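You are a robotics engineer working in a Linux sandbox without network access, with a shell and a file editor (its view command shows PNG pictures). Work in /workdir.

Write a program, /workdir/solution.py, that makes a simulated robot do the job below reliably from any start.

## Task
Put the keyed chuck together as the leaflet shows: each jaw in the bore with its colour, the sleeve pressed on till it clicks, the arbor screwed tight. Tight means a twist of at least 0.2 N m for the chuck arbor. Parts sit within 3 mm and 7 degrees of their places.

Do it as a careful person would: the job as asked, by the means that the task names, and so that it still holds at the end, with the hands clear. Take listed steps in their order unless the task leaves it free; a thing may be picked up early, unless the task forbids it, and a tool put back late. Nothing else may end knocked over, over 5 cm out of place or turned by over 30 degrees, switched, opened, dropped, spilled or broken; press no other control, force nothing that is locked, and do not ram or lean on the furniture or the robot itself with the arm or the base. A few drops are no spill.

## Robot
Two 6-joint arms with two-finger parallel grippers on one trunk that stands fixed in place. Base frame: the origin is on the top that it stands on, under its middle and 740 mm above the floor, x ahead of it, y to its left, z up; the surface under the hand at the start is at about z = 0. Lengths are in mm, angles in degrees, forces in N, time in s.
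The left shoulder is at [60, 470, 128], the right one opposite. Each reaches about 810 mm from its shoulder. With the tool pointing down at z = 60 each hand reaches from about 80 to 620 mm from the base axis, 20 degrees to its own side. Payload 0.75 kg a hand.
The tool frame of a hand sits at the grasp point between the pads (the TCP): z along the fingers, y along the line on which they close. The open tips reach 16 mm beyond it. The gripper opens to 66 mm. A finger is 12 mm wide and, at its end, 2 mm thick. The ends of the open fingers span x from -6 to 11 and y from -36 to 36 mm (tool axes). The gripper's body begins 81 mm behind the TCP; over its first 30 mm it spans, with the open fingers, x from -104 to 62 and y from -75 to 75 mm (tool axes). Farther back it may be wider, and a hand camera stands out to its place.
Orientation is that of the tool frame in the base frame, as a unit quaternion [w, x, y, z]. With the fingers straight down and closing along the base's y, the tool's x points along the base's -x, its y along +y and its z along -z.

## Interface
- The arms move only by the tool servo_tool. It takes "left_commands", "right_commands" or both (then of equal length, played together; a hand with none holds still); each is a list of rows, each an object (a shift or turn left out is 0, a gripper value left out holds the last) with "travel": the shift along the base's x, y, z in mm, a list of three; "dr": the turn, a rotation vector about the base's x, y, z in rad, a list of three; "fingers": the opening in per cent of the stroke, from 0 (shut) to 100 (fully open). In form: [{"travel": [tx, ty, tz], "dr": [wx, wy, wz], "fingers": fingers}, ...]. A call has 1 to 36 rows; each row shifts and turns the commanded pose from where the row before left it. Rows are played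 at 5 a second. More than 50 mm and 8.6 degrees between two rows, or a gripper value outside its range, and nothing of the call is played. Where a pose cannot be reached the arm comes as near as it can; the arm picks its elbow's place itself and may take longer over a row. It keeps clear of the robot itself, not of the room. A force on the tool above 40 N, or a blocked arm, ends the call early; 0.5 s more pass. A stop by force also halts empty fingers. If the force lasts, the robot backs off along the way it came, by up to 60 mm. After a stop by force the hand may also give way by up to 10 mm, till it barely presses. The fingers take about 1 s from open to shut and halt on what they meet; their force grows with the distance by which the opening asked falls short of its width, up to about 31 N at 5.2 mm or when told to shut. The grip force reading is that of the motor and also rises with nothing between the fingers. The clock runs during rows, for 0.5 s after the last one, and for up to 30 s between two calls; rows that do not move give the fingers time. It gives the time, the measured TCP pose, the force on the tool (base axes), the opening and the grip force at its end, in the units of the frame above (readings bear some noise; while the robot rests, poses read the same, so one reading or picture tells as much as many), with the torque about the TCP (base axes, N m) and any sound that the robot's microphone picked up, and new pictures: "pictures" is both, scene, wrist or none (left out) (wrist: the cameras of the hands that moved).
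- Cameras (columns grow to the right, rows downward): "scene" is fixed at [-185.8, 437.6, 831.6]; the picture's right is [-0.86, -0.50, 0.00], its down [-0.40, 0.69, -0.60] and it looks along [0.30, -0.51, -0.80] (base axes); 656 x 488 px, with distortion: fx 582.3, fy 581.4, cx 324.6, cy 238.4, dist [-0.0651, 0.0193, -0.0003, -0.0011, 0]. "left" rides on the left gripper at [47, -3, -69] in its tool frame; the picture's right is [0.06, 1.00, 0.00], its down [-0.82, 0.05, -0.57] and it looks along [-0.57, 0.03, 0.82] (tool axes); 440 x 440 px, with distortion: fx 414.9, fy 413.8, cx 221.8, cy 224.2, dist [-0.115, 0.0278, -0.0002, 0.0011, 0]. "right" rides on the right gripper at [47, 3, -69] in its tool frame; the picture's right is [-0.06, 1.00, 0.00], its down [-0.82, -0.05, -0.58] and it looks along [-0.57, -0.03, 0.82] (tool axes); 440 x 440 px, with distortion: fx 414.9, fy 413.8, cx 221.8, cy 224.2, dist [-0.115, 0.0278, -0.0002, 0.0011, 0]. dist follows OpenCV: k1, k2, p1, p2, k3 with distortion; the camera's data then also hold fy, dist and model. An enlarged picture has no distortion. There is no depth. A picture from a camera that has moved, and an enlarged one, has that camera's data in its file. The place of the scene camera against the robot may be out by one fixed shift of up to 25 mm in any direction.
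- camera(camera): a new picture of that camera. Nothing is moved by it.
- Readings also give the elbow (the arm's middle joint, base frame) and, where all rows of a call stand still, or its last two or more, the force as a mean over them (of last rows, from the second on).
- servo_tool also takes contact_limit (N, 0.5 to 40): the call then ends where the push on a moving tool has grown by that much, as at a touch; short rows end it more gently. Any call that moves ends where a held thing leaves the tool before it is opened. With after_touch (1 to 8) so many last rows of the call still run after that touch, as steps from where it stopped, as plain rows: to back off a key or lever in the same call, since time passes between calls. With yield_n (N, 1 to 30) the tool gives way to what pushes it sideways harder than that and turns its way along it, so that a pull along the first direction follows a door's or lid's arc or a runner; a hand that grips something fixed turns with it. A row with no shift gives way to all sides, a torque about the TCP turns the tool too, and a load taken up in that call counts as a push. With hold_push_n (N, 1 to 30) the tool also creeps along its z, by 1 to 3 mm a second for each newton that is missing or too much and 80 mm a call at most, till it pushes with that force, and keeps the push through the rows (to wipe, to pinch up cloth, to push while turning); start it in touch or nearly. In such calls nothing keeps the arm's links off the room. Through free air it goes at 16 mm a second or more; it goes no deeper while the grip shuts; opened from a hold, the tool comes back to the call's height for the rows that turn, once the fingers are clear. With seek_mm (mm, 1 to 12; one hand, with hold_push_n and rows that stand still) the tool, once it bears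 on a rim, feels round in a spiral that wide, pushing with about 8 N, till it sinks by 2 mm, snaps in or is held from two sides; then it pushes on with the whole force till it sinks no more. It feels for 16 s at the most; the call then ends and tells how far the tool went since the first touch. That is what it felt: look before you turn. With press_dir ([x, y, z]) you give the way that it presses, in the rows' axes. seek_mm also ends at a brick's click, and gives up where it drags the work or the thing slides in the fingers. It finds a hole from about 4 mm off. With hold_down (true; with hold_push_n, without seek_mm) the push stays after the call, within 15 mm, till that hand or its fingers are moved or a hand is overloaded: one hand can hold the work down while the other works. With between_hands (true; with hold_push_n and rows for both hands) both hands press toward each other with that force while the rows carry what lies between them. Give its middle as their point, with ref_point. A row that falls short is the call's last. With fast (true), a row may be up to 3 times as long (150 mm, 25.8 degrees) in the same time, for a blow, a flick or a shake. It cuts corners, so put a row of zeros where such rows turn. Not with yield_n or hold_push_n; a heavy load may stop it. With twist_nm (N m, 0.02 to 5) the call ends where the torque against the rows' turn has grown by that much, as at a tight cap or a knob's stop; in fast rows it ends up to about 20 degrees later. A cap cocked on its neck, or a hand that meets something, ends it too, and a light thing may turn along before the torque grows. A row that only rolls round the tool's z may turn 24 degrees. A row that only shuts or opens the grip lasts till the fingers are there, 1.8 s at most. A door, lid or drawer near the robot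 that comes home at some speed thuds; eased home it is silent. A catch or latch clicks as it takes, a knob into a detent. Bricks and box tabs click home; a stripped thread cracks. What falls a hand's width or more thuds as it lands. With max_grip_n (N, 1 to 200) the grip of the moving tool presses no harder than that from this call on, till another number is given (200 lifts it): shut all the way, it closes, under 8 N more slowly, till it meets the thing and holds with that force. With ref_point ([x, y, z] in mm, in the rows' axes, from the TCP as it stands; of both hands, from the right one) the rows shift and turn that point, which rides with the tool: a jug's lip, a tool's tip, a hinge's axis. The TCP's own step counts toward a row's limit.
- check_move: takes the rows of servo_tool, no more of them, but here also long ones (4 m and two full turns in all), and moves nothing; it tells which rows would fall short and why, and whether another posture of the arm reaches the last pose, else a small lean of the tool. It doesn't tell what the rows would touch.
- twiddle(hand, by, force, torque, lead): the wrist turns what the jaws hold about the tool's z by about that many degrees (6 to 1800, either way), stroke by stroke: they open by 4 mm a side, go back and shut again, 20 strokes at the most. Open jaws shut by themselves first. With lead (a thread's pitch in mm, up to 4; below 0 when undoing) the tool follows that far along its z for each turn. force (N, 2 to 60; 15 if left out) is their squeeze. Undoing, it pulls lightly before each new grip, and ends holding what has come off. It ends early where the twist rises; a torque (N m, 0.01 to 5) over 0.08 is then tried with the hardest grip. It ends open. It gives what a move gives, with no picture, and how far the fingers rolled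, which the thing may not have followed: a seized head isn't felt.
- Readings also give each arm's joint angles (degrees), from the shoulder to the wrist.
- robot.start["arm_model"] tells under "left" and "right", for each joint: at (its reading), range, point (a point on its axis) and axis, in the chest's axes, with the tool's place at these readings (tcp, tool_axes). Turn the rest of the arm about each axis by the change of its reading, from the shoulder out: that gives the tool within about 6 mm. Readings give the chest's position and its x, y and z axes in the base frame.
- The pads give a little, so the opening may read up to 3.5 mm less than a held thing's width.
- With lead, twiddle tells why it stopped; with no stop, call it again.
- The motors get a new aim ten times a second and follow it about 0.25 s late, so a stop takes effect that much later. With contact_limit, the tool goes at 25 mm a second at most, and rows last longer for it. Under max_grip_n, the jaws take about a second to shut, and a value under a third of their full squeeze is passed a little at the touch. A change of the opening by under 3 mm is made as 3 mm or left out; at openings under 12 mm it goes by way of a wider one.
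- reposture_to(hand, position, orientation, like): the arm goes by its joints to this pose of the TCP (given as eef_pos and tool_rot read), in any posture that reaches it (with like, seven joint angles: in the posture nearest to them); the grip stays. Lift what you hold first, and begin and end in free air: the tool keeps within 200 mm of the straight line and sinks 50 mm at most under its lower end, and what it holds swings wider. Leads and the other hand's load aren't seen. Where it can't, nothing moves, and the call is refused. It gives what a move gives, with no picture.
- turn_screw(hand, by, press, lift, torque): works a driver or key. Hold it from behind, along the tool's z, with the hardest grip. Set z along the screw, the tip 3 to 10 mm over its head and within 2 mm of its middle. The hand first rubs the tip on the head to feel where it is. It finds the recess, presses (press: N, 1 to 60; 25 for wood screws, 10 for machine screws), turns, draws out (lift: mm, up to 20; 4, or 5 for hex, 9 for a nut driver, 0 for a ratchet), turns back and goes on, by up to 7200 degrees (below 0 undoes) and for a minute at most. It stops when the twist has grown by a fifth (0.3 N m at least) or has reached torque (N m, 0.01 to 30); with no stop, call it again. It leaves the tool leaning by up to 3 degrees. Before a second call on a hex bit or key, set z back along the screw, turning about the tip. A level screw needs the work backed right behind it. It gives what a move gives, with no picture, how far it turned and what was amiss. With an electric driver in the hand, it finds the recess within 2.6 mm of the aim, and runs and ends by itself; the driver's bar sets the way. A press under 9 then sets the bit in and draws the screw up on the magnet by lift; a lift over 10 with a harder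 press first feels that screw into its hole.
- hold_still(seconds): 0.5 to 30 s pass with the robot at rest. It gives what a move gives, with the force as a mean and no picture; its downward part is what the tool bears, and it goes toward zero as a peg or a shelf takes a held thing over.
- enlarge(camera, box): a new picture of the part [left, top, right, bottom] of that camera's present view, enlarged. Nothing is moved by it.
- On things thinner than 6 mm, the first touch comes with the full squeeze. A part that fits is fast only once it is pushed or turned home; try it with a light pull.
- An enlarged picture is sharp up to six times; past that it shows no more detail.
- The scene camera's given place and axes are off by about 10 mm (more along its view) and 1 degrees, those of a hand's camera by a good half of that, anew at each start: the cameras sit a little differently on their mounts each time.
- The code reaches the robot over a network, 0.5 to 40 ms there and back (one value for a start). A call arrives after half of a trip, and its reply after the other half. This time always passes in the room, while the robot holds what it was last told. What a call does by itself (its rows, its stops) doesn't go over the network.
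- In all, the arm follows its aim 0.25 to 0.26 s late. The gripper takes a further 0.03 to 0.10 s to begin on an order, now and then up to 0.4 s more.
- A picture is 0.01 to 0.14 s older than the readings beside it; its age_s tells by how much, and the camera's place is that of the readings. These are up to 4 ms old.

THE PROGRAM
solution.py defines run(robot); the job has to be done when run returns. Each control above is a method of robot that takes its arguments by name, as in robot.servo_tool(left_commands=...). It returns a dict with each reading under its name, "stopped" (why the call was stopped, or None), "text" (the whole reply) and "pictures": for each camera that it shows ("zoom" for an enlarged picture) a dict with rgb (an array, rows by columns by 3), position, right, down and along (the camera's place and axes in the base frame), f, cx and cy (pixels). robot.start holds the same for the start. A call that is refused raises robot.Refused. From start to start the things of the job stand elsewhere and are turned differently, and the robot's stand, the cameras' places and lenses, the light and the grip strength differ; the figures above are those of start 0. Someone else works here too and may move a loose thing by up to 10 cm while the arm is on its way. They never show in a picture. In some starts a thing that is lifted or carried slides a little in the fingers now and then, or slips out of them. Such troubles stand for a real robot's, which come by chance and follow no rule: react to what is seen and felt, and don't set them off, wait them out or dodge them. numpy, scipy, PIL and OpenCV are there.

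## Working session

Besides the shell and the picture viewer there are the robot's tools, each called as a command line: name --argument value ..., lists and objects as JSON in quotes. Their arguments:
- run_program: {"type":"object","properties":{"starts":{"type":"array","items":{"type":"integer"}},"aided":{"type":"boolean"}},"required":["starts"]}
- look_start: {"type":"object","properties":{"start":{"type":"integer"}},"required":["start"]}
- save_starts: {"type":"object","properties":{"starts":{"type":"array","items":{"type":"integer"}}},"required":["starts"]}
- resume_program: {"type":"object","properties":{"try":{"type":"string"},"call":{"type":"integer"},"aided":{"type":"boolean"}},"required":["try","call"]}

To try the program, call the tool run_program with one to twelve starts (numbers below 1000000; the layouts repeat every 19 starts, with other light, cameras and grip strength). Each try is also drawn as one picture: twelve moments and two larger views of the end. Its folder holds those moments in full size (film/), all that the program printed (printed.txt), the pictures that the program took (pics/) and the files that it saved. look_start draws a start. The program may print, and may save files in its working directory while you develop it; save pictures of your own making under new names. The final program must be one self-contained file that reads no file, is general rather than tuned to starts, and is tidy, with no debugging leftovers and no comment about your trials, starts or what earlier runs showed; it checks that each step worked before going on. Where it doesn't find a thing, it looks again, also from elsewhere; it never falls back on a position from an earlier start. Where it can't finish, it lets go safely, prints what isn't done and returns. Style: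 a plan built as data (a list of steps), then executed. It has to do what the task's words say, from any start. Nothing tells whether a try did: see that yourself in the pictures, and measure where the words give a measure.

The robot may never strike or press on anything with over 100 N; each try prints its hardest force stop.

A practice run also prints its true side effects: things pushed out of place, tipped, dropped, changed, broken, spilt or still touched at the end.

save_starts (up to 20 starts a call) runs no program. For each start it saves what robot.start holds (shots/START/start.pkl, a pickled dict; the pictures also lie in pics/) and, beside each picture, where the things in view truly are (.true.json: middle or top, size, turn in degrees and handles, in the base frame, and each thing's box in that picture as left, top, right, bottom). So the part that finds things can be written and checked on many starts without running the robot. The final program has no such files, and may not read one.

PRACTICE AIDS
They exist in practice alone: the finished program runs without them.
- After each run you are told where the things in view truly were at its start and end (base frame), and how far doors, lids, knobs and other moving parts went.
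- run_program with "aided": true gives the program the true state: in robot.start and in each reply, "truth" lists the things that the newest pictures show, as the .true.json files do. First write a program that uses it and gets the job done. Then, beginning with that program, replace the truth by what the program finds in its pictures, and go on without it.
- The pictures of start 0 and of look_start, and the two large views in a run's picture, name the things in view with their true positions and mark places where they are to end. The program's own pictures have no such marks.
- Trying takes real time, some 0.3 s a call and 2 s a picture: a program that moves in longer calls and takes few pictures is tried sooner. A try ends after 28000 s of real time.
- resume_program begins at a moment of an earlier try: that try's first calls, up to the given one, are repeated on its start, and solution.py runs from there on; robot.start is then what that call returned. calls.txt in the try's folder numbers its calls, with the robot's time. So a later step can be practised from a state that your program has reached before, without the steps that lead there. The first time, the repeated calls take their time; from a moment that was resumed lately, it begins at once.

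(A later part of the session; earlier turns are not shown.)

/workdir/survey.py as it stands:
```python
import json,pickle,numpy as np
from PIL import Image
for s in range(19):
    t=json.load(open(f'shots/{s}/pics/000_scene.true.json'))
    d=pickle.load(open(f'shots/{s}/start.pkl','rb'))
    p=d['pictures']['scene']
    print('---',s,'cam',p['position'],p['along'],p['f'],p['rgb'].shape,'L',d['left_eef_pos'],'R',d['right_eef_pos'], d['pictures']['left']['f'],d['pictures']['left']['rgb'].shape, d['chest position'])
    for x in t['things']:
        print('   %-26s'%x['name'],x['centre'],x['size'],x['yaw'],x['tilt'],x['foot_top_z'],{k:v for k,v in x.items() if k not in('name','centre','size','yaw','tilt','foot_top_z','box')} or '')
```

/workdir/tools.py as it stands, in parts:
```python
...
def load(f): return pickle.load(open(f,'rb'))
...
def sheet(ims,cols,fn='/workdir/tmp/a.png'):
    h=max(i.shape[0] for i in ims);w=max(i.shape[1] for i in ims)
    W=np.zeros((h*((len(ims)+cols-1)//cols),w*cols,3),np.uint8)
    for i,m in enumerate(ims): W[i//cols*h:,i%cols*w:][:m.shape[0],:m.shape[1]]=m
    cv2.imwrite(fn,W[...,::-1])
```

```bash
cd /workdir; cat src/g_world.py; cat tools.py ed.py dev.py
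```

```text
# ---------------------------------------------------------------- the parts, their grasps and their ways into the chuck

Grasp = collections.namedtuple('Grasp', 'pose width cost final')


def grasps_at(sites, width, depths, final=True, extra=0):
    """Grasps about sites whose y is the line of closing, at all pitches, with the site at several spots on the pads."""
    return [Grasp(site @ turn(Y, pitch) @ DOWN @ shift(-x, 0, -depth), width,
                  extra + (abs(pitch + 8) / 30) ** 2 + abs(x) / 4 + (depth - depths[0]) / 2, final)
            for site in sites for pitch in np.arange(-172.5, 181, 7.5) for depth in depths for x in (0, -2.5, 2.5)]


class Part:
    """A loose part. `seats` are its places in the body's frame; `way` gives its offsets from a seat, far to near."""

    def __init__(self, name, kind, shape, grasps, seats, way, force=200, side='left'):
        self.name, self.kind, self.shape, self.grasps = name, kind, shape, grasps
        self.seats, self.way, self.force, self.side = seats, way, force, side
        self.pose = None
        self.seat = None
        self.on_body = None
        self.spins = np.array([turn(Z, spin) for spin in (range(0, 360, 10) if shape.round else [0])])

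    def middle(self):
        return apply(self.pose, self.shape.middle)


def make_parts():
    parts = []
    for colour, azimuth in BORES.items():
        seat = turn(Z, azimuth) @ shift(BORE_RADIUS, 0, COLLAR) @ turn(Y, BORE_LEAN) @ shift(0, 0, -34)
        parts.append(Part(colour + ' jaw', 'jaw', jaw_shape(colour), grasps_at([shift(0, 0, 49)], 9, (10, 13.5)), [seat],
                          [shift(6, 0, 48), shift(.3, 0, 36), shift(0, 0, 14)]))
    across = grasps_at([shift(2.5, 0, 6) @ turn(Z, flip) for flip in (0, 180)], 49, (12, 13.5))
    askew = grasps_at([shift(1.2, 0, 6) @ turn(Z, flip + skew) for flip in (0, 180) for skew in (-9, 9)], 49, (12.5,), extra=2)
    wall = grasps_at([turn(Z, at) @ shift(22.7, 0, 6) @ turn(Y, 7) @ turn(Z, flip) for at in range(-60, 61, 20) for flip in (-90, 90)],
                     3.8, (12.5,), final=False, extra=1)
    faces = grasps_at([turn(Z, at) @ shift(22.7, 0, 5) @ turn(X, flip) for at in (-65, 65) for flip in (-90, 90)], 10, (12,), final=False)
    for name in ('first nut half', 'second nut half'):
        parts.append(Part(name, 'half', HALF, across + askew + wall + faces, [shift(0, 0, COLLAR) @ turn(Z, yaw) for yaw in (0, 180)],
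                          [shift(12, 0, 24), shift(9, 0, 2), shift(.3, 0, 1)], force=12))
    parts.append(Part('sleeve', 'sleeve', SLEEVE, grasps_at([shift(0, 0, 29)], 55, (7,)), [shift(0, 0, SHOULDER - 39)],
                      [shift(0, 0, 48), shift(0, 0, 28), shift(0, 0, 0)], side='right'))
    parts.append(Part('back ring', 'ring', RING, grasps_at([shift(0, 0, 2.5)], 32, (13.5, 15)), [shift(0, 0, SHOULDER)],
                      [shift(0, 0, 16), shift(0, 0, 6.5), shift(0, 0, 2.5)], side='right'))
    parts.append(Part('arbor', 'arbor', ARBOR, grasps_at([shift(0, 0, 23)], 26, (9, 12)), [shift(0, 0, SPIGOT - 14)],
                      [shift(0, 0, 28), shift(0, 0, 16), shift(0, 0, 8)], side='right'))
    return parts


def column(profile):
    top = max(z for _, z in profile)
    return Shape([], [], [Lathe([(0, 0), *profile, (0, top)])], (0, 0, top / 2), np.hypot(profile[0][0], top / 2))


class World:
    """What is known to stand on the table."""

    def __init__(self):
        self.parts, self.body = make_parts(), None
        post, base = column([(52, 0), (52, 42), (36, 42), (36, 120), (12, 330)]), column([(104, 0), (104, 18), (66, 18), (66, 170)])
        self.fixed = {'post': (post, np.eye(4)), 'left base': (base, shift(60, 470, 0)), 'right base': (base, shift(60, -470, 0))}

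    def move_body(self, pose):
        self.body = pose
        for part in self.parts:
            if part.on_body is not None:
                part.pose = pose @ part.on_body

    def things(self, *skip):
        body = [(BODY, self.body)] if self.body is not None and BODY not in skip else []
        return [*self.fixed.values(), *body, *((p.shape, p.pose) for p in self.parts if p.pose is not None and p not in skip)]

    def clearance(self, points, *skip, far=25):
        """Each point's distance from the table and from the things on it, up to `far`."""
        flat = points.reshape(-1, 3)
        clear = np.minimum(flat[:, 2], far)
        for shape, pose in self.things(*skip):
            offset = flat - apply(pose, shape.middle)
            near = np.flatnonzero(np.einsum('ij,ij->i', offset, offset) < (shape.reach + far) ** 2)
            if len(near):
                clear[near] = np.minimum(clear[near], shape.distance(apply(inv(pose), flat[near])))
        return clear.reshape(points.shape[:-1])

    def room(self, poses, points, *skip):
        """The least clearance of the points when carried to each of a stack of poses."""
        least = [self.clearance(points @ np.swapaxes(some[:, :3, :3], 1, 2) + some[:, None, :3, 3], *skip).min(1)
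                 for some in np.array_split(poses, 1 + len(poses) // 400) if len(some)]
        return np.concatenate([np.zeros(0), *least])

    def hand_room(self, poses, width, *skip):
        """Clearance of a hand at each pose; its bulk is kept farther off than its fingers."""
        fingers, bulk = hand_points(round(width))
        return np.minimum(self.room(poses, fingers, *skip), self.room(poses, bulk, *skip) - 3)

    def footing(self, part, pose):
        """How far a part in this pose floats above, or sinks into, whatever could bear it."""
        return self.clearance(apply(pose, part.shape.points), *self.parts).min()


# ---------------------------------------------------------------- planning

NEVER = 1e6


def pose_costs(world, hand, poses, widths, *skip, need=.8):
    """What it costs to have the hand at each pose with its fingers at each of the widths."""
    margin = joint_margin(hand.joints(poses))
    cost = np.where((margin > .5) & (poses[:, 2, 2] < -.3), 3 * ramp(margin, 5, 0), NEVER)
    for width in widths:
        live = np.flatnonzero(cost < NEVER)
        room = world.hand_room(poses[live], width, *skip)
        cost[live] += np.where(room > need, 4 * ramp(room, 4, 0) ** 2 + ramp(room, 12, 0), NEVER)
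    return cost / len(widths)


def opening(width):
    return min(width + 13, STROKE)


def upright_frame(part, pose):
    """The same pose of a round part, spun so that its own y lies level."""
    if not part.shape.round or abs(pose[2, 2]) > .9999:
        return pose
    return pose @ turn(Z, heading(pose[2, :2]))


def reach_costs(world, hand, part, pose, grasps):
    """For each grasp, the cost of taking or leaving the part lying in this pose, and the best pose of the grip."""
    spun = upright_frame(part, pose) @ part.spins
    grips = (spun[None] @ np.array([grasp.pose for grasp in grasps])[:, None]).reshape(-1, 4, 4)
    widths, cost = np.repeat([grasp.width for grasp in grasps], len(spun)), np.full(len(grips), NEVER)
    level = np.abs(grips[:, 2, 1]) < np.sin(np.radians(8 if part.shape.round and abs(pose[2, 2]) < .5 else 48))
    for width in set(widths):
        live = np.flatnonzero((widths == width) & level & (grips[:, 2, 2] < -.5))
        cost[live] = pose_costs(world, hand, grips[live], (opening(width), width), part)
        live = live[cost[live] < NEVER / 9]
        cost[live] += pose_costs(world, hand, grips[live] @ shift(0, 0, -30), (opening(width),), part) / 2
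    cost = (cost + 3 * (1 + grips[:, 2, 2])).reshape(len(grasps), -1)
    return cost.min(1), grips.reshape(len(grasps), -1, 4, 4)[np.arange(len(grasps)), cost.argmin(1)]


def free_seats(world, part):
    return [seat for seat in part.seats if not any(other.seat is not None and other is not part and other.kind == part.kind
                                                   and np.allclose(other.seat, seat) for other in world.parts)]


def seat_costs(world, hand, part, grasps):
    """For each grasp, the cost of bringing the part into the chuck, with the best seat and spin."""
    options = [(seat, spin) for seat in free_seats(world, part) for spin in part.spins]
    holds = np.array([grasp.pose for grasp in grasps])[:, None]
    cost = np.repeat([0 if grasp.final else NEVER for grasp in grasps], len(options)).astype(float)
    width = next((grasp.width for grasp in grasps if grasp.final), 0)
    twin = [other for other in world.parts if other.kind == part.kind == 'half']
    for offset, back, extra in ((part.way[-1], 0, 7), (part.way[-1], 25, 7), (part.way[0], 0, 0)):
        poses = (np.array([world.body @ seat @ offset @ spin for seat, spin in options])[None] @ holds).reshape(-1, 4, 4)
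        live = np.flatnonzero(cost < NEVER / 9)
        cost[live] += pose_costs(world, hand, poses[live] @ shift(0, 0, -back), (width + extra,), part, *twin, need=.2) / 2
    cost += 3 * (1 + poses[:, 2, 2]) + np.abs(np.nan_to_num(hand.joints(poses))[:, 5]) / 150
    cost = cost.reshape(len(grasps), -1)
    return cost.min(1), [options[k] for k in cost.argmin(1)]


def route(world, hand, goal, width=None):
    """Joint waypoints to a pose, lifted at both ends as far as it takes to pass clear of everything."""
    width, start = max(hand.width, width or 0), hand.pose

    def room(path):
        poses = np.array([hand.pose_at(q) for q in path])
        least = world.hand_room(poses, width, hand.held)
        return least if hand.held is None else np.minimum(least, world.room(poses @ hand.hold, hand.held.shape.points, hand.held))

    for lift in (0, 15, 30, 50, 75, 105, 140):
        floor = min(start[2, 3], goal[2, 3]) + lift
        corners = [hand.q, *(hand.joints(shift(0, 0, max(floor - pose[2, 3], lift / 3)) @ pose) for pose in (start, goal) if lift),
                   hand.joints(goal)]
        if joint_margin(np.array(corners[1:])).min() < -1.2:
            continue
        path = np.vstack([np.linspace(a, b, 2 + int(np.abs(a - b).max() / 2)) for a, b in zip(corners, corners[1:])])
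        clear, gone = room(path), np.r_[0, np.cumsum(np.abs(np.diff(path, axis=0)).max(1))]
        if (clear >= np.minimum(12, np.minimum(clear[0] - 1 + gone / 2, clear[-1] - 1 + (gone[-1] - gone) / 2))).all():
            return corners[1:]
    raise Trouble('no free way for the %s arm' % hand.name)


def viewpoint(world, hand, target, distance, tilt, unlike=(), skip=()):
    """A free pose of the grip that shows the target from about this tilt, and from another side than `unlike`."""
    cameras = np.array([shift(target) @ turn(Z, azimuth) @ turn(Y, lean) @ turn(Z, roll - azimuth - 90) @ DOWN @ shift(0, 0, -distance)
                        for lean in (0, 12, 24, 36, 48) for azimuth in range(0, 360 if lean else 1, 30) for roll in range(0, 360, 30)])
    poses = cameras @ inv(hand.eye)
    q = np.nan_to_num(hand.joints(poses), nan=999)
    cost = (np.abs(np.degrees(np.arccos(np.clip(-cameras[:, 2, 2], -1, 1))) - tilt) / 8 + np.abs(q - hand.q).max(1) / 45
            + 2 * (1 + poses[:, 2, 2]) + NEVER * (joint_margin(q) < 1))
    for view in unlike:
        cost += 8 * ramp(norm(cameras[:, :3, 2] - unit(target - view.pose[:3, 3]), axis=1), .6, 0)
    around = target + lattice(*[(-8, 8)] * 2, [4])
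    for k in np.argsort(cost)[:60]:
        clear = world.hand_room(poses[k:k + 1], hand.width, hand.held)[0]
        if hand.held is not None:
            clear = min(clear, world.room(poses[k:k + 1] @ hand.hold, hand.held.shape.points, hand.held)[0])
        hidden = sum(shape.hides(apply(inv(pose), around), apply(inv(pose), cameras[k, :3, 3])).sum() for shape, pose in world.things(*skip))
        cost[k] += hidden - 100 if clear > 14 else NEVER
    if cost.min() > 0:
        raise Trouble('no place from which the %s hand can look' % hand.name)
    return poses[cost.argmin()]
import pickle,glob,time,os,sys
from lib import *
np.set_printoptions(suppress=True,precision=2,linewidth=200)
def Rq(q): return Rotation.from_quat([q[1],q[2],q[3],q[0]]).as_matrix()
def campose(p): return frame(np.array([p['right'],p['down'],p['along']]).T,p['position'])
def load(f): return pickle.load(open(f,'rb'))
def overlay(view,items,sc=1.,im=None):
    im=cv2.resize(view.rgb,None,fx=sc,fy=sc,interpolation=cv2.INTER_CUBIC) if im is None else im
    for i,(shape,pose) in enumerate(items):
        e=view.outline(shape,pose,[x for x in items if x[1] is not pose])
        for u in (view.project(apply(pose,e[:,:3]))+.5)*sc-.5: cv2.circle(im,tuple(np.int32(u*16)),12,[(0,255,0),(255,0,255),(0,255,255),(255,0,0)][i%4],-1,cv2.LINE_AA,4)
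    return im
def label(im,t):
    cv2.putText(im,t,(3,14),0,.45,(0,0,0),3);cv2.putText(im,t,(3,14),0,.45,(255,255,255),1);return im
def sheet(ims,cols,fn='/workdir/tmp/a.png'):
    h=max(i.shape[0] for i in ims);w=max(i.shape[1] for i in ims)
    W=np.zeros((h*((len(ims)+cols-1)//cols),w*cols,3),np.uint8)
    for i,m in enumerate(ims): W[i//cols*h:,i%cols*w:][:m.shape[0],:m.shape[1]]=m
    cv2.imwrite(fn,W[...,::-1])
def sub(f,a,b,n=1):
    f=f if '/' in f or not f[1]=='_' else '/workdir/src/'+f
    s=open(f).read();assert s.count(a)>=1,(f,'missing',a[:80]);assert n==0 or s.count(a)==n,(f,s.count(a),a[:80]);open(f,'w').write(s.replace(a,b))
def between(f,a,b,new):
    f=f if '/' in f or not f[1]=='_' else '/workdir/src/'+f
    s=open(f).read();i=s.index(a);j=s.index(b,i+1) if b else len(s);open(f,'w').write(s[:i]+new+s[j:])
import numpy as np, re, pickle
from PIL import Image
from scipy.spatial.transform import Rotation as Rot
def Rq(q): return Rot.from_quat([q[1],q[2],q[3],q[0]]).as_matrix()
DOWN=np.diag([-1.,1,-1])
def Rx(a): return Rot.from_euler('x',a,degrees=True).as_matrix()
def Ry(a): return Rot.from_euler('y',a,degrees=True).as_matrix()
def Rz(a): return Rot.from_euler('z',a,degrees=True).as_matrix()
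def ori(yaw=0,tilt=0,az=0):
    "tool down with yaw, then wrist leaned by tilt toward azimuth az"
    return Rz(az)@Ry(tilt)@Rz(-az)@Rz(yaw)@DOWN
CAMP=np.array([47,0,-69.]); CAMA=np.array([-0.57,0,0.82])
class Dev:
    def __init__(s,robot):
        s.robot=robot; s.r=robot.start; s.f=open('out.txt','w')
        s.cmd={h:(np.array(s.r[h+'_eef_pos']),Rq(s.r[h+'_tool_rot'])) for h in('left','right')}
        s.shots=[]
    def log(s,*a): print(*a,file=s.f,flush=True)
    def pose(s,h): return np.array(s.r[h+'_eef_pos']),Rq(s.r[h+'_tool_rot'])
    def extra(s): return [l[:200] for l in s.r['text'].split('\n') if not re.match('(left_|right_|chest|clock|right joints|left joints)',l)]
    def show(s,h,tag=''):
        r=s.r;p,R=s.pose(h)
        e=np.degrees(Rot.from_matrix(R@s.cmd[h][1].T).as_rotvec())
        s.log(tag,'t',r['clock'],'p',p,'err',np.round(p-s.cmd[h][0],1),np.round(e,1),'F',r[h+'_contact_force'],'w',r[h+'_width'],r[h+'_grip_force'],'q1',r[h+'_joint angles'][0],r['stopped'] or '',s.extra() or '')
    def go(s,h,p,R=None,step=30,pics='none',hold=1,tag='',fingers=None,**kw):
        p0,R0=s.cmd[h]; R=R0 if R is None else R
        d=np.array(p,float)-p0; w=Rot.from_matrix(R@R0.T).as_rotvec()
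        n=int(max(1,np.ceil(np.linalg.norm(d)/step),np.ceil(np.degrees(np.linalg.norm(w))/8)))
        rows=[{'travel':list(d/n),'dr':list(w/n)} for i in range(n)]+[{'travel':[0,0,0]} for i in range(hold)]
        if fingers is not None: rows[0]['fingers']=fingers
        s.r=s.robot.servo_tool(**{h+'_commands':rows},pictures=pics,**kw)
        s.cmd[h]=(np.array(p,float),R); s.show(h,tag)
        if s.r['stopped'] or 'out of reach' in s.r['text']: s.cmd[h]=s.pose(h)
        return s.r
    def grip(s,h,f,**kw):
        s.r=s.robot.servo_tool(**{h+'_commands':[{'fingers':f}]},pictures='none',**kw); s.show(h,f'grip{f}')
    def look(s,h,target,R,dist):
        "put the camera at dist from target"
        return np.array(target)-R@(CAMP+CAMA*dist)
    def snap(s,cam,name,box=None):
        r=s.robot.camera(camera=cam) if box is None else s.robot.enlarge(camera=cam,box=box)
        p=r['pictures'][cam if box is None else 'zoom']
        Image.fromarray(p['rgb']).save(name+'.png')
        pickle.dump({'pic':p,'r':{k:v for k,v in s.r.items() if k!='pictures'},'truth':r.get('truth'),'cam':cam},open(name+'.pkl','wb'))
        return p
    def truth(s,name):
        return [t for t in s.robot.start['truth'] if name in t['name']]
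def ik(h,p,R):
    s=1 if h=='right' else -1
    w=np.array(p)-199.7*R[:,2]-[60,-470*s,128]
    az=np.degrees(np.arctan2(w[1],w[0]));r=np.hypot(w[0],w[1]);L=np.linalg.norm(w)
    ca=(305.94**2+L*L-300**2)/(2*305.94*L);cb=(300**2+L*L-305.94**2)/(2*300*L)
    if max(abs(ca),abs(cb))>1: return None
    e=np.degrees(np.arctan2(r,w[2]));q2=e-np.degrees(np.arccos(ca))-11.31;f=e+np.degrees(np.arccos(cb))
    M=(Rz(az)@Ry(f)).T@R;a,b,c=Rot.from_matrix(M).as_euler('ZYZ',degrees=True)
    if abs(a)>90: a,b,c=a-180*np.sign(a),-b,c-180*np.sign(c)
    return np.array([s*az,q2,f-q2,s*a,b,s*c])
def ok(h,p,R):
    q=ik(h,p,R)
    return q is not None and q[0]<74.5 and 5<q[2]<150 and -100<q[4]<122 and abs(q[5])<170
```

```bash
cd /workdir; cat an8.py an9.py an6.py; cat solution.py; ls runs runs/012_start1 | head -80; ls start0/pics; python survey.py 2>/dev/null | head -60
```

```text
from tools import *
from an6 import mount
SH={'red':jaw_shape('red'),'yellow':jaw_shape('yellow'),'blue':jaw_shape('blue'),'half':HALF,'sleeve':SLEEVE,'ring':RING,'arbor':ARBOR}
TN={'red':'red chuck jaw','yellow':'yellow chuck jaw','blue':'blue chuck jaw','half':'split nut half','sleeve':'knurled sleeve','ring':'back ring','arbor':'chuck arbor'}
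def prepare(run):
    C=Calibration({h:ArmModel(s,mount(s)) for h,s in SIDES.items()});V={};out=[];ims=[]
    for h,s in SIDES.items():
        ds=[load(f'runs/{run}/{h}_{n}.pkl') for n in('s0','s1','s2','b00','b01','b02','b03')]
        cig,sh=find_fingers([d['pic'] for d in ds[:5]],mount(s),65.9);out.append(f'{h} fing {sh:.2f} {step_of(cig@inv(mount(s)))*[57,57,57,1,1,1]}')
        def view(d):
            q=joints_for(s,campose(d['pic'])@inv(mount(s)));v=View(d['pic'],C.models[h].camera(q));v.q=q;v.covers=[(fingers_shape(65.9),v.pose@inv(cig))];return v
        for d in ds[2:]:
            v=view(d);m=find_body(v);out.append(f'{m.share:.2f}' if m else 'none')
            if m is None or m.share<.6: continue
            if not C.places or norm(C.pose(len(C.places)-1)[:2,3]-m.pose[:2,3])>35: C.new_place(m.pose)
            C.add(h,v.q,len(C.places)-1,inv(v.pose)@m.pose,m.information)
        body=C.pose(len(C.places)-1);vs=[view(d) for d in ds[:3]];shape=JAW_BOARD if s==1 else SLEEVE_BOARD
        m=find_board(vs,shape,(0,280,*sorted((s*80,s*360))),[(BODY,body)]);out.append(f'board {m.share:.2f}')
        V[h]=(ds,cig,shape,m.pose,body)
    for h,s in SIDES.items():
        ds,cig,shape,bp,body=V[h];k=C.new_place(bp)
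        for d in ds[:2]:
            v=view(d);m=fit([v],shape,v.slide(shape,bp,20,scales=np.arange(.96,1.041,.01)),(1.5,5));out.append(f'{m.share:.2f}/{m.count}')
            if m.share>.5: C.add(h,v.q,k,inv(v.pose)@m.pose,m.information)
        t=[t for t in load(f'runs/{run}/truth.pkl') if t['name']==('jaw board' if s==1 else 'sleeve board')][0]
        out.append(str(C.places[k]-[*t['centre'][:2],t['yaw']]))
        V[h]=([view(d) for d in ds[:3]],shape,C.pose(k),body)
    print(run,*out);return V
if __name__=='__main__':
    for run in sorted(os.listdir('runs')):
        if run[:3] in('011','012'):
            V=prepare(run);pickle.dump(V,open(f'tmp/V{run}.pkl','wb'))
from an8 import *
for run in sorted(os.listdir('runs')):
    if run[:3] not in('011','012'): continue
    V=load(f'tmp/V{run}.pkl');truth=load(f'runs/{run}/truth.pkl');out=[]
    for h,s in SIDES.items():
        vs,shape,bp,body=V[h];t=[t for t in truth if t['name']==('jaw board' if s==1 else 'sleeve board')][0];off=bp[:2,3]-t['centre'][:2]
        ch=Chart(vs,(-50,290,*sorted((s*60,s*400))),1.8)
        for k in (['red','yellow','blue','half'] if s==1 else ['sleeve','ring','arbor']):
            if len(sys.argv)>1 and k not in sys.argv: continue
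            t0=time.time();ms=find_part(vs,ch,SH[k],ways_to_lie(SH[k],RESTS[k if k in RESTS else 'jaw'],15),[(shape,bp),(BODY,body)])
            ts=[t for t in truth if t['name']==TN[k]];o=''
            for m in ms[:len(ts)+1]:
                e=[norm(apply(m.pose,SH[k].middle)-np.r_[off,0]-t['centre']) for t in ts]
                if ts and min(e)<14: o+=f" {quality(m):.2f}({min(e):.0f},{angle(m.pose[:3,2],Z)-ts[np.argmin(e)]['tilt']:.0f})"
                else: o+=f' x{quality(m):.2f}'
            out.append(f'{k[:3]}{o} {time.time()-t0:.0f}s|')
    print(run[4:],*out,flush=True)
from tools import *
D=None
def mount(side):
    R=np.array([[-.0602,-.817,-.5736],[.9982,-.0492,-.0347],[0,-.5746,.8185]]);t=np.array([47,2.9,-69.5])
    if side==1: R=np.diag([1,-1,1])@R@np.diag([-1,1,1]);t=t*[1,-1,1]
    return frame(Rotation.from_matrix(R).as_matrix(),t)
if __name__=='__main__':
 for run in('011_start0','011_start12'):
  for mode in(0,.5,1):
    C=Calibration({h:ArmModel(s,mount(s)) for h,s in SIDES.items()});C.new_place(D[run,'left'][0]['Tw']);pe=[];t0=time.time()
    for h,s in SIDES.items():
        for i,r in enumerate([r for r in D[run,h] if r['s']>.7]):
            q=np.delete(r['r'][h+'_joint angles'],2)*(1-mode)+mode*joints_for(s,r['cam']@inv(mount(s)))
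            e=step_of(inv(C.pose(0)@shift(0,0,60))@C.models[h].camera(q)@r['T']@shift(0,0,60));pe.append((i,norm(e[3:])))
            C.add(h,q,0,r['T'],r['H'])
    E=np.array([step_of(inv(C.pose(0)@shift(0,0,60))@C.models[h].camera(q)@T@shift(0,0,60)) for h,q,_,T,_ in C.sightings])
    print(run,mode,np.degrees(E[:,:3].std(0)),E[:,3:].std(0),C.places[0],'chi',np.median([norm(C.misfit(s)[0]) for s in C.sightings]),round(time.time()-t0,1))
    if mode==.5: print(np.array([e for i,e in pe if i<14]))
import sys; sys.path.insert(0,'/workdir')
from dev import *
def fk(h,q):
    s=1 if h=='right' else -1
    A=Rz(s*q[0]);B=A@Ry(q[1]+q[2]);R=B@Rz(s*q[3])@Ry(q[4])@Rz(s*q[5])
    return np.array([60,-470*s,128])+A@Ry(q[1])@[60,0,300]+B@[0,0,300]+R@[0,0,199.7],R
def run(robot):
    d=Dev(robot); rng=np.random.default_rng(1);L=[]
    for h,sg in(('left',1),('right',-1)):
        d.go(h,[230,sg*300,270],ori(),step=45)
    h='right';p,R=[170,-20,170],ori(40,25)
    d.go(h,np.add(p,[0,0,60]),R);d.go(h,p,R);q0=ik(h,p,R);q=q0.copy()
    for i,(n,st) in enumerate(((12,0),(35,.06),(45,-.06),(1,4),(12,0),(1,-4),(12,0),(12,.3),(12,-.3))):
        for k in range(n):
            q=q+st*np.array([1,-1,1,1,1,1]);d.go(h,*fk(h,q),hold=0);L.append((h,0,q.copy(),{k:v for k,v in d.r.items() if k!='pictures'}))
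    pickle.dump(L,open('L.pkl','wb'))
runs:
002_start1
003_start17
004_start17
005_start17
006_start17
007_start0
007_start3
008_start17
009_start12
010_start17
011_start0
011_start12
012_start1
012_start10
012_start2
012_start3
012_start4
012_start5
012_start6
012_start7
012_start8
012_start9
013_start0
013_start12
014_start12

runs/012_start1:
calls.txt
film
film.png
left_b00.pkl
left_b00.png
left_b01.pkl
left_b01.png
left_b02.pkl
left_b02.png
left_b03.pkl
left_b03.png
left_s0.pkl
left_s0.png
left_s1.pkl
left_s1.png
left_s2.pkl
left_s2.png
out.txt
pics
printed.txt
right_b00.pkl
right_b00.png
right_b01.pkl
right_b01.png
right_b02.pkl
right_b02.png
right_b03.pkl
right_b03.png
right_s0.pkl
right_s0.png
right_s1.pkl
right_s1.png
right_s2.pkl
right_s2.png
solution.py
truth.pkl
000_left.json
000_left.png
000_right.json
000_right.png
000_scene.json
000_scene.png
--- 0 cam [-185.8  437.6  831.6] [ 0.3003 -0.5145 -0.8032] 582.3 (488, 656, 3) L [324.4, 138.2, 224.5] R [306.7, -174.5, 281.0] 414.9 (440, 440, 3) [0.0, -0.0, 128.0]
   chuck body on its stand    [135.0, 22.0, 50.0] [110.0, 100.0, 100.0] 128.0 0 [0.0, 101.0] 
   red chuck jaw              [205.0, 283.0, 36.0] [9.0, 9.0, 54.0] -95.0 0 [9.0, 63.0] 
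   yellow chuck jaw           [200.0, 228.0, 36.0] [9.0, 9.0, 54.0] -95.0 0 [9.0, 63.0] 
   blue chuck jaw             [194.0, 173.0, 36.0] [9.0, 9.0, 54.0] -95.0 0 [9.0, 63.0] 
   split nut half             [52.0, 167.0, 14.0] [24.0, 49.0, 10.0] 13.0 0 [9.0, 19.0] 
   split nut half             [223.0, 325.0, 11.0] [24.0, 49.0, 10.0] 131.0 19 [-2.0, 25.0] 
   back ring                  [87.0, -223.0, 20.0] [32.0, 32.0, 5.0] -89.0 0 [17.0, 22.0] 
   knurled sleeve             [47.0, -125.0, 28.0] [55.0, 55.0, 39.0] -100.0 0 [9.0, 48.0] 
   chuck arbor                [184.0, -288.0, 16.0] [25.0, 25.0, 66.0] -89.0 108 [-8.0, 39.0] 
   chuck leaflet              [388.0, 28.0, 133.0] [420.0, 193.0, 265.0] -94.0 0 [0.0, 265.0] 
   jaw board                  [155.0, 232.0, 16.0] [190.0, 190.0, 31.0] -95.0 0 [0.0, 31.0] 
   sleeve board               [126.0, -175.0, 13.0] [190.0, 190.0, 25.0] -89.0 0 [0.0, 25.0] 
--- 1 cam [-378.2  504.6  595.7] [ 0.5526 -0.6161 -0.5613] 579.0 (488, 656, 3) L [340.4, 91.8, 251.1] R [319.6, -149.5, 225.0] 414.9 (440, 440, 3) [-0.0, 0.1, 128.1]
   chuck body on its stand    [128.0, 9.0, 50.0] [110.0, 100.0, 100.0] 64.0 0 [0.0, 101.0] 
   red chuck jaw              [205.0, 335.0, 36.0] [9.0, 9.0, 54.0] -81.0 0 [9.0, 63.0] 
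   yellow chuck jaw           [214.0, 281.0, 36.0] [9.0, 9.0, 54.0] -81.0 0 [9.0, 63.0] 
   blue chuck jaw             [222.0, 226.0, 36.0] [9.0, 9.0, 54.0] -81.0 0 [9.0, 63.0] 
   split nut half             [80.0, 243.0, 12.0] [24.0, 49.0, 10.0] -108.0 17 [0.0, 24.0] 
   split nut half             [172.0, 225.0, 14.0] [24.0, 49.0, 10.0] -96.0 0 [9.0, 19.0] 
   back ring                  [89.0, -253.0, 20.0] [32.0, 32.0, 5.0] -78.0 0 [17.0, 22.0] 
   knurled sleeve             [157.0, -119.0, 28.0] [55.0, 55.0, 39.0] -142.0 0 [9.0, 48.0] 
   chuck arbor                [126.0, -314.0, 13.0] [25.0, 25.0, 66.0] -12.0 90 [0.0, 25.0] 
   chuck leaflet              [412.0, 15.0, 133.0] [420.0, 193.0, 265.0] -88.0 0 [0.0, 265.0] 
   sleeve board               [119.0, -198.0, 13.0] [190.0, 190.0, 25.0] -78.0 0 [0.0, 25.0] 
   jaw board                  [169.0, 274.0, 16.0] [190.0, 190.0, 31.0] -81.0 0 [0.0, 31.0] 
--- 2 cam [-510.5  890.8 1318.8] [ 0.3632 -0.5557 -0.7478] 626.2 (488, 656, 3) L [307.2, 175.1, 276.9] R [336.0, -105.5, 224.2] 414.9 (440, 440, 3) [0.1, -0.1, 128.0]
   chuck body on its stand    [194.0, 22.0, 50.0] [110.0, 100.0, 100.0] 153.0 0 [0.0, 101.0] 
   red chuck jaw              [186.0, 313.0, 36.0] [9.0, 9.0, 54.0] -74.0 0 [9.0, 63.0] 
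   yellow chuck jaw           [202.0, 260.0, 36.0] [9.0, 9.0, 54.0] -74.0 0 [9.0, 63.0] 
   blue chuck jaw             [217.0, 207.0, 36.0] [9.0, 9.0, 54.0] -74.0 0 [9.0, 63.0] 
   split nut half             [60.0, 306.0, 14.0] [24.0, 49.0, 10.0] 83.0 0 [9.0, 19.0] 
   split nut half             [138.0, 164.0, 14.0] [24.0, 49.0, 10.0] 107.0 0 [9.0, 19.0] 
   back ring                  [137.0, -263.0, 20.0] [32.0, 32.0, 5.0] -81.0 0 [17.0, 22.0] 
   knurled sleeve             [179.0, -155.0, 28.0] [55.0, 55.0, 39.0] 9.0 0 [9.0, 48.0] 
   chuck arbor                [2.0, -210.0, 13.0] [25.0, 25.0, 66.0] 121.0 90 [0.0, 25.0] 
   chuck leaflet              [406.0, -45.0, 133.0] [420.0, 193.0, 265.0] -86.0 0 [0.0, 265.0] 
   sleeve board               [170.0, -209.0, 13.0] [190.0, 190.0, 25.0] -81.0 0 [0.0, 25.0] 
   jaw board                  [159.0, 248.0, 16.0] [190.0, 190.0, 31.0] -74.0 0 [0.0, 31.0] 
--- 3 cam [-429.5  512.9  579.6] [ 0.5684 -0.6164 -0.5449] 619.1 (488, 656, 3) L [328.4, 127.9, 224.1] R [311.9, -164.8, 225.4] 414.9 (440, 440, 3) [-0.1, 0.1, 127.9]
   chuck body on its stand    [129.0, 21.0, 50.0] [110.0, 100.0, 100.0] 116.0 0 [0.0, 101.0] 
   red chuck jaw              [169.0, 286.0, 36.0] [9.0, 9.0, 54.0] -106.0 0 [9.0, 63.0] 
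   yellow chuck jaw           [154.0, 233.0, 36.0] [9.0, 9.0, 54.0] -106.0 0 [9.0, 63.0] 
   blue chuck jaw             [139.0, 180.0, 36.0] [9.0, 9.0, 54.0] -106.0 0 [9.0, 63.0] 
   split nut half             [38.0, 264.0, 14.0] [24.0, 49.0, 10.0] -25.0 0 [9.0, 19.0] 
   split nut half             [99.0, 194.0, 14.0] [24.0, 49.0, 10.0] -30.0 0 [9.0, 19.0] 
   back ring                  [77.0, -243.0, 20.0] [32.0, 32.0, 5.0] -102.0 0 [17.0, 22.0] 
   knurled sleeve             [69.0, -167.0, 28.0] [55.0, 55.0, 39.0] 163.0 0 [9.0, 48.0] 
   chuck arbor                [74.0, -325.0, 12.0] [25.0, 25.0, 66.0] -131.0 101 [-7.0, 30.0] 
   chuck leaflet              [367.0, 51.0, 133.0] [420.0, 193.0, 265.0] -95.0 0 [0.0, 265.0] 
   sleeve board               [126.0, -204.0, 13.0] [190.0, 190.0, 25.0] -102.0 0 [0.0, 25.0] 
   jaw board                  [111.0, 246.0, 16.0] [190.0, 190.0, 31.0] -106.0 0 [0.0, 31.0] 
--- 4 cam [-483.7  595.3  959. ] [ 0.4805 -0.5499 -0.6831] 626.2 (488, 656, 3) L [330.2, 123.0, 224.6] R [367.3, -197.7, 224.5] 414.9 (440, 440, 3) [0.1, 0.1, 128.2]
   chuck body on its stand    [160.0, 9.0, 50.0] [110.0, 100.0, 100.0] 68.0 0 [0.0, 101.0] 
   red chuck jaw              [212.0, 291.0, 36.0] [9.0, 9.0, 54.0] -85.0 0 [9.0, 63.0] 
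   yellow chuck jaw           [217.0, 236.0, 36.0] [9.0, 9.0, 54.0] -85.0 0 [9.0, 63.0] 
   blue chuck jaw             [222.0, 182.0, 36.0] [9.0, 9.0, 54.0] -85.0 0 [9.0, 63.0] 
   split nut half             [164.0, 212.0, 14.0] [24.0, 49.0, 10.0] -177.0 0 [9.0, 19.0] 
   split nut half             [106.0, 147.0, 14.0] [24.0, 49.0, 10.0] -112.0 0 [9.0, 19.0] 
   back ring                  [37.0, -238.0, 20.0] [32.0, 32.0, 5.0] -97.0 0 [17.0, 22.0] 
```

View /workdir/start0/pics/000_scene.png

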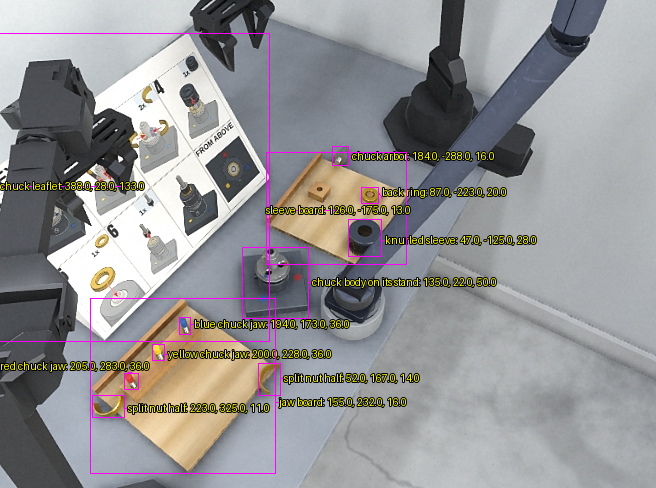

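```bash
cd /workdir; cat runs/012_start1/solution.py; head -30 runs/012_start1/calls.txt | cut -c1-200; python survey.py | grep -E '^---|body|arbor|leaflet' | cut -c1-100 | awk '/^---/{printf "\n%s ", $2; next}{ $1="";printf "%s |", $0}' | sed 's/body on its stand//; s/\.0//g; s/\[110, 100, 100\]//; s/\[25, 25, 66\]//; s/\[420, 193, 265\]//'; python - <<E
import pickle
d=pickle.load(open('runs/012_start1/left_s0.pkl','rb'));print(d['r']['text']);print(d['pic'].keys())
E
```

```text
import sys; sys.path.insert(0,'/workdir')
from dev import *
def run(robot):
    d=Dev(robot); rng=np.random.default_rng(int(abs(robot.start['left_eef_pos'][0])*10))
    c=np.array(d.truth('body')[0]['centre']); c[2]=55
    pickle.dump(robot.start['truth'],open('truth.pkl','wb'))
    for h,sg in(('left',1),('right',-1)):
        d.go(h,[230,sg*300,270],ori(),step=45)
    for h,sg in(('left',1),('right',-1)):
        R=ori(0,35)
        for i,y in enumerate((310,170,30)):
            d.go(h,[110 if i<2 else 150,sg*y,260],R,hold=2,step=45);d.snap(h,f'{h}_s{i}')
        k=0
        while k<N:
            R=ori(-sg*rng.uniform(-40,200),rng.uniform(0,40),rng.uniform(-60,60));p=d.look(h,c+rng.uniform(-20,20,3),R,rng.uniform(170,260))
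            if not ok(h,p,R) or p[2]<135 or p[0]>c[0]+90 or (p+R@[-104,0,-110])[2]<180: continue
            w=Rot.from_matrix(R@d.cmd[h][1].T).magnitude()
            if w>1.5 or not all(ok(h,d.cmd[h][0]*(1-s)+p*s,Rot.from_rotvec(s*Rot.from_matrix(R@d.cmd[h][1].T).as_rotvec()).as_matrix()@d.cmd[h][1]) for s in(.25,.5,.75)): continue
            d.go(h,p,R,hold=2,step=45);d.snap(h,f'{h}_b{k:02d}');k+=1
            if N>10 and k%5==0:
                for j,e in enumerate(([8,8,8],[8,-8,20],[-8,8,-8])):
                    d.go(h,p+e,R,hold=0);d.go(h,p,R,hold=2);d.snap(h,f'{h}_b{k-1:02d}r{j}')
        d.go(h,[230,sg*200,250],ori(-sg*60,10),step=45)
        d.go(h,[230,sg*300,270],ori(),step=45)
N=4
1 2.1 s servo_tool
2 3.8 s servo_tool
3 5.7 s servo_tool
4 5.8 s camera
5 7.6 s servo_tool
6 7.7 s camera
7 9.6 s servo_tool
8 9.6 s camera
9 11.7 s servo_tool
10 11.7 s camera
11 14.4 s servo_tool
12 14.4 s camera
13 16.7 s servo_tool
14 16.7 s camera
15 20.0 s servo_tool
16 20.0 s camera
17 21.9 s servo_tool
18 24.2 s servo_tool
19 26.1 s servo_tool
20 26.2 s camera
21 28.1 s servo_tool
22 28.1 s camera
23 29.9 s servo_tool
24 30.0 s camera
25 31.6 s servo_tool
26 31.7 s camera
27 34.9 s servo_tool
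28 35.0 s camera
29 38.2 s servo_tool
30 38.3 s camera

0   [135, 22, 50]  128 0 [0, 101] | arbor [184, -288, 16]  -89 108 [-8, 39] | leaflet [388, 28, 133]  -94 0 [0, 265] |
1   [128, 9, 50]  64 0 [0, 101] | arbor [126, -314, 13]  -12 90 [0, 25] | leaflet [412, 15, 133]  -88 0 [0, 265] |
2   [194, 22, 50]  153 0 [0, 101] | arbor [2, -210, 13]  121 90 [0, 25] | leaflet [406, -45, 133]  -86 0 [0, 265] |
3   [129, 21, 50]  116 0 [0, 101] | arbor [74, -325, 12]  -131 101 [-7, 30] | leaflet [367, 51, 133]  -95 0 [0, 265] |
4   [160, 9, 50]  68 0 [0, 101] | arbor [55, -311, 14]  -103 87 [-1, 28] | leaflet [415, 40, 133]  -94 0 [0, 265] |
5   [179, 36, 50]  -169 0 [0, 101] | arbor [210, -178, 39]  103 31 [4, 75] | leaflet [405, -8, 133]  -79 0 [0, 265] |
6   [132, 1, 50]  -102 0 [0, 101] | arbor [44, -303, 14]  -123 86 [-1, 29] | leaflet [409, -48, 133]  -84 0 [0, 265] |
7   [130, 24, 50]  117 0 [0, 101] | arbor [10, -201, 12]  176 101 [-7, 30] | leaflet [403, 36, 133]  -97 0 [0, 265] |
8   [147, 44, 50]  -147 0 [0, 101] | arbor [42, -318, 13]  30 90 [0, 25] | leaflet [408, -48, 133]  -82 0 [0, 265] |
9   [172, 23, 50]  -62 0 [0, 101] | arbor [6, -202, 13]  50 90 [0, 25] | leaflet [404, 92, 133]  -93 0 [0, 265] |
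10   [188, -25, 50]  165 0 [0, 101] | arbor [147, -334, 22]  -72 90 [9, 34] | leaflet [411, 50, 133]  -84 0 [0, 265] |
11   [181, 42, 50]  -39 0 [0, 101] | arbor [120, -249, 22]  88 90 [9, 34] | leaflet [399, 2, 133]  -84 0 [0, 265] |
12   [188, 10, 50]  -9 0 [0, 101] | arbor [216, -288, 14]  -97 86 [-1, 29] | leaflet [401, -13, 133]  -92 0 [0, 265] |
13   [163, 1, 50]  -157 0 [0, 101] | arbor [117, -281, 22]  -158 90 [9, 34] | leaflet [379, 44, 133]  -86 0 [0, 265] |
14   [186, 7, 50]  79 0 [0, 101] | arbor [171, -270, 22]  105 90 [9, 34] | leaflet [398, 72, 133]  -93 0 [0, 265] |
15   [132, -6, 50]  -94 0 [0, 101] | arbor [108, -211, 22]  -76 90 [9, 34] | leaflet [377, 50, 133]  -86 0 [0, 265] |
16   [146, 55, 50]  -85 0 [0, 101] | arbor [189, -251, 22]  96 90 [9, 34] | leaflet [396, 95, 133]  -90 0 [0, 265] |
17   [139, -25, 50]  -43 0 [0, 101] | arbor [151, -358, 13]  -14 90 [0, 25] | leaflet [356, -93, 133]  -95 0 [0, 265] |
18   [142, 23, 50]  -114 0 [0, 101] | arbor [211, -200, 39]  -64 32 [2, 76] | leaflet [405, 59, 133]  -91 0 [0, 265] |clock: 5.7
left_eef_pos: [112.4, 310.8, 269.4]
left_tool_rot: [-0.297, -0.002, 0.955, -0.005]
left_contact_force: [2.8, -4.2, 2.2]
left_mean force: [3.83, -4.58, 2.63]
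left_ft_torque: [-0.14, -0.29, 0.15]
left_width: 65.9
left_grip_force: 0.0
left_joint angles: [43.5, -24.8, 0.0, 113.1, 26.1, 115.3, 50.1]
left_elbow: [7.9, 519.0, 424.9]
right_eef_pos: [233.3, -299.6, 272.8]
right_tool_rot: [0.001, 0.001, 1.0, 0.002]
right_contact_force: [6.0, 6.3, 5.2]
right_mean force: [6.37, 5.58, 5.14]
right_ft_torque: [0.03, 0.08, 0.03]
right_width: 65.9
right_grip_force: 0.0
right_joint angles: [44.4, -21.5, 0.0, 103.2, 0.1, 98.1, 44.5]
right_elbow: [21.1, -508.2, 429.0]
left joints allow a turn about the tool's z of: [220.0, -120.0]
chest position: [-0.0, 0.1, 128.1]
chest axes: [[1.0, 0.0, 0.0], [0.0, 1.0, 0.0], [0.0, 0.0, 1.0]]
dict_keys(['position', 'right', 'down', 'along', 'f', 'cx', 'cy', 'fy', 'dist', 'model', 'age_s', 'rgb'])
```

```bash
cd /workdir
cat > t.py <<E
from tools import *
ims=[]
for r in (2,3,9,10):
    for n in('left_s2','right_s2'): ims.append(cv2.resize(load(f'runs/012_start{r}/{n}.pkl')['pic']['rgb'],(300,300)))
sheet(ims,4)
E
python t.py
```

```text
(no output)
```

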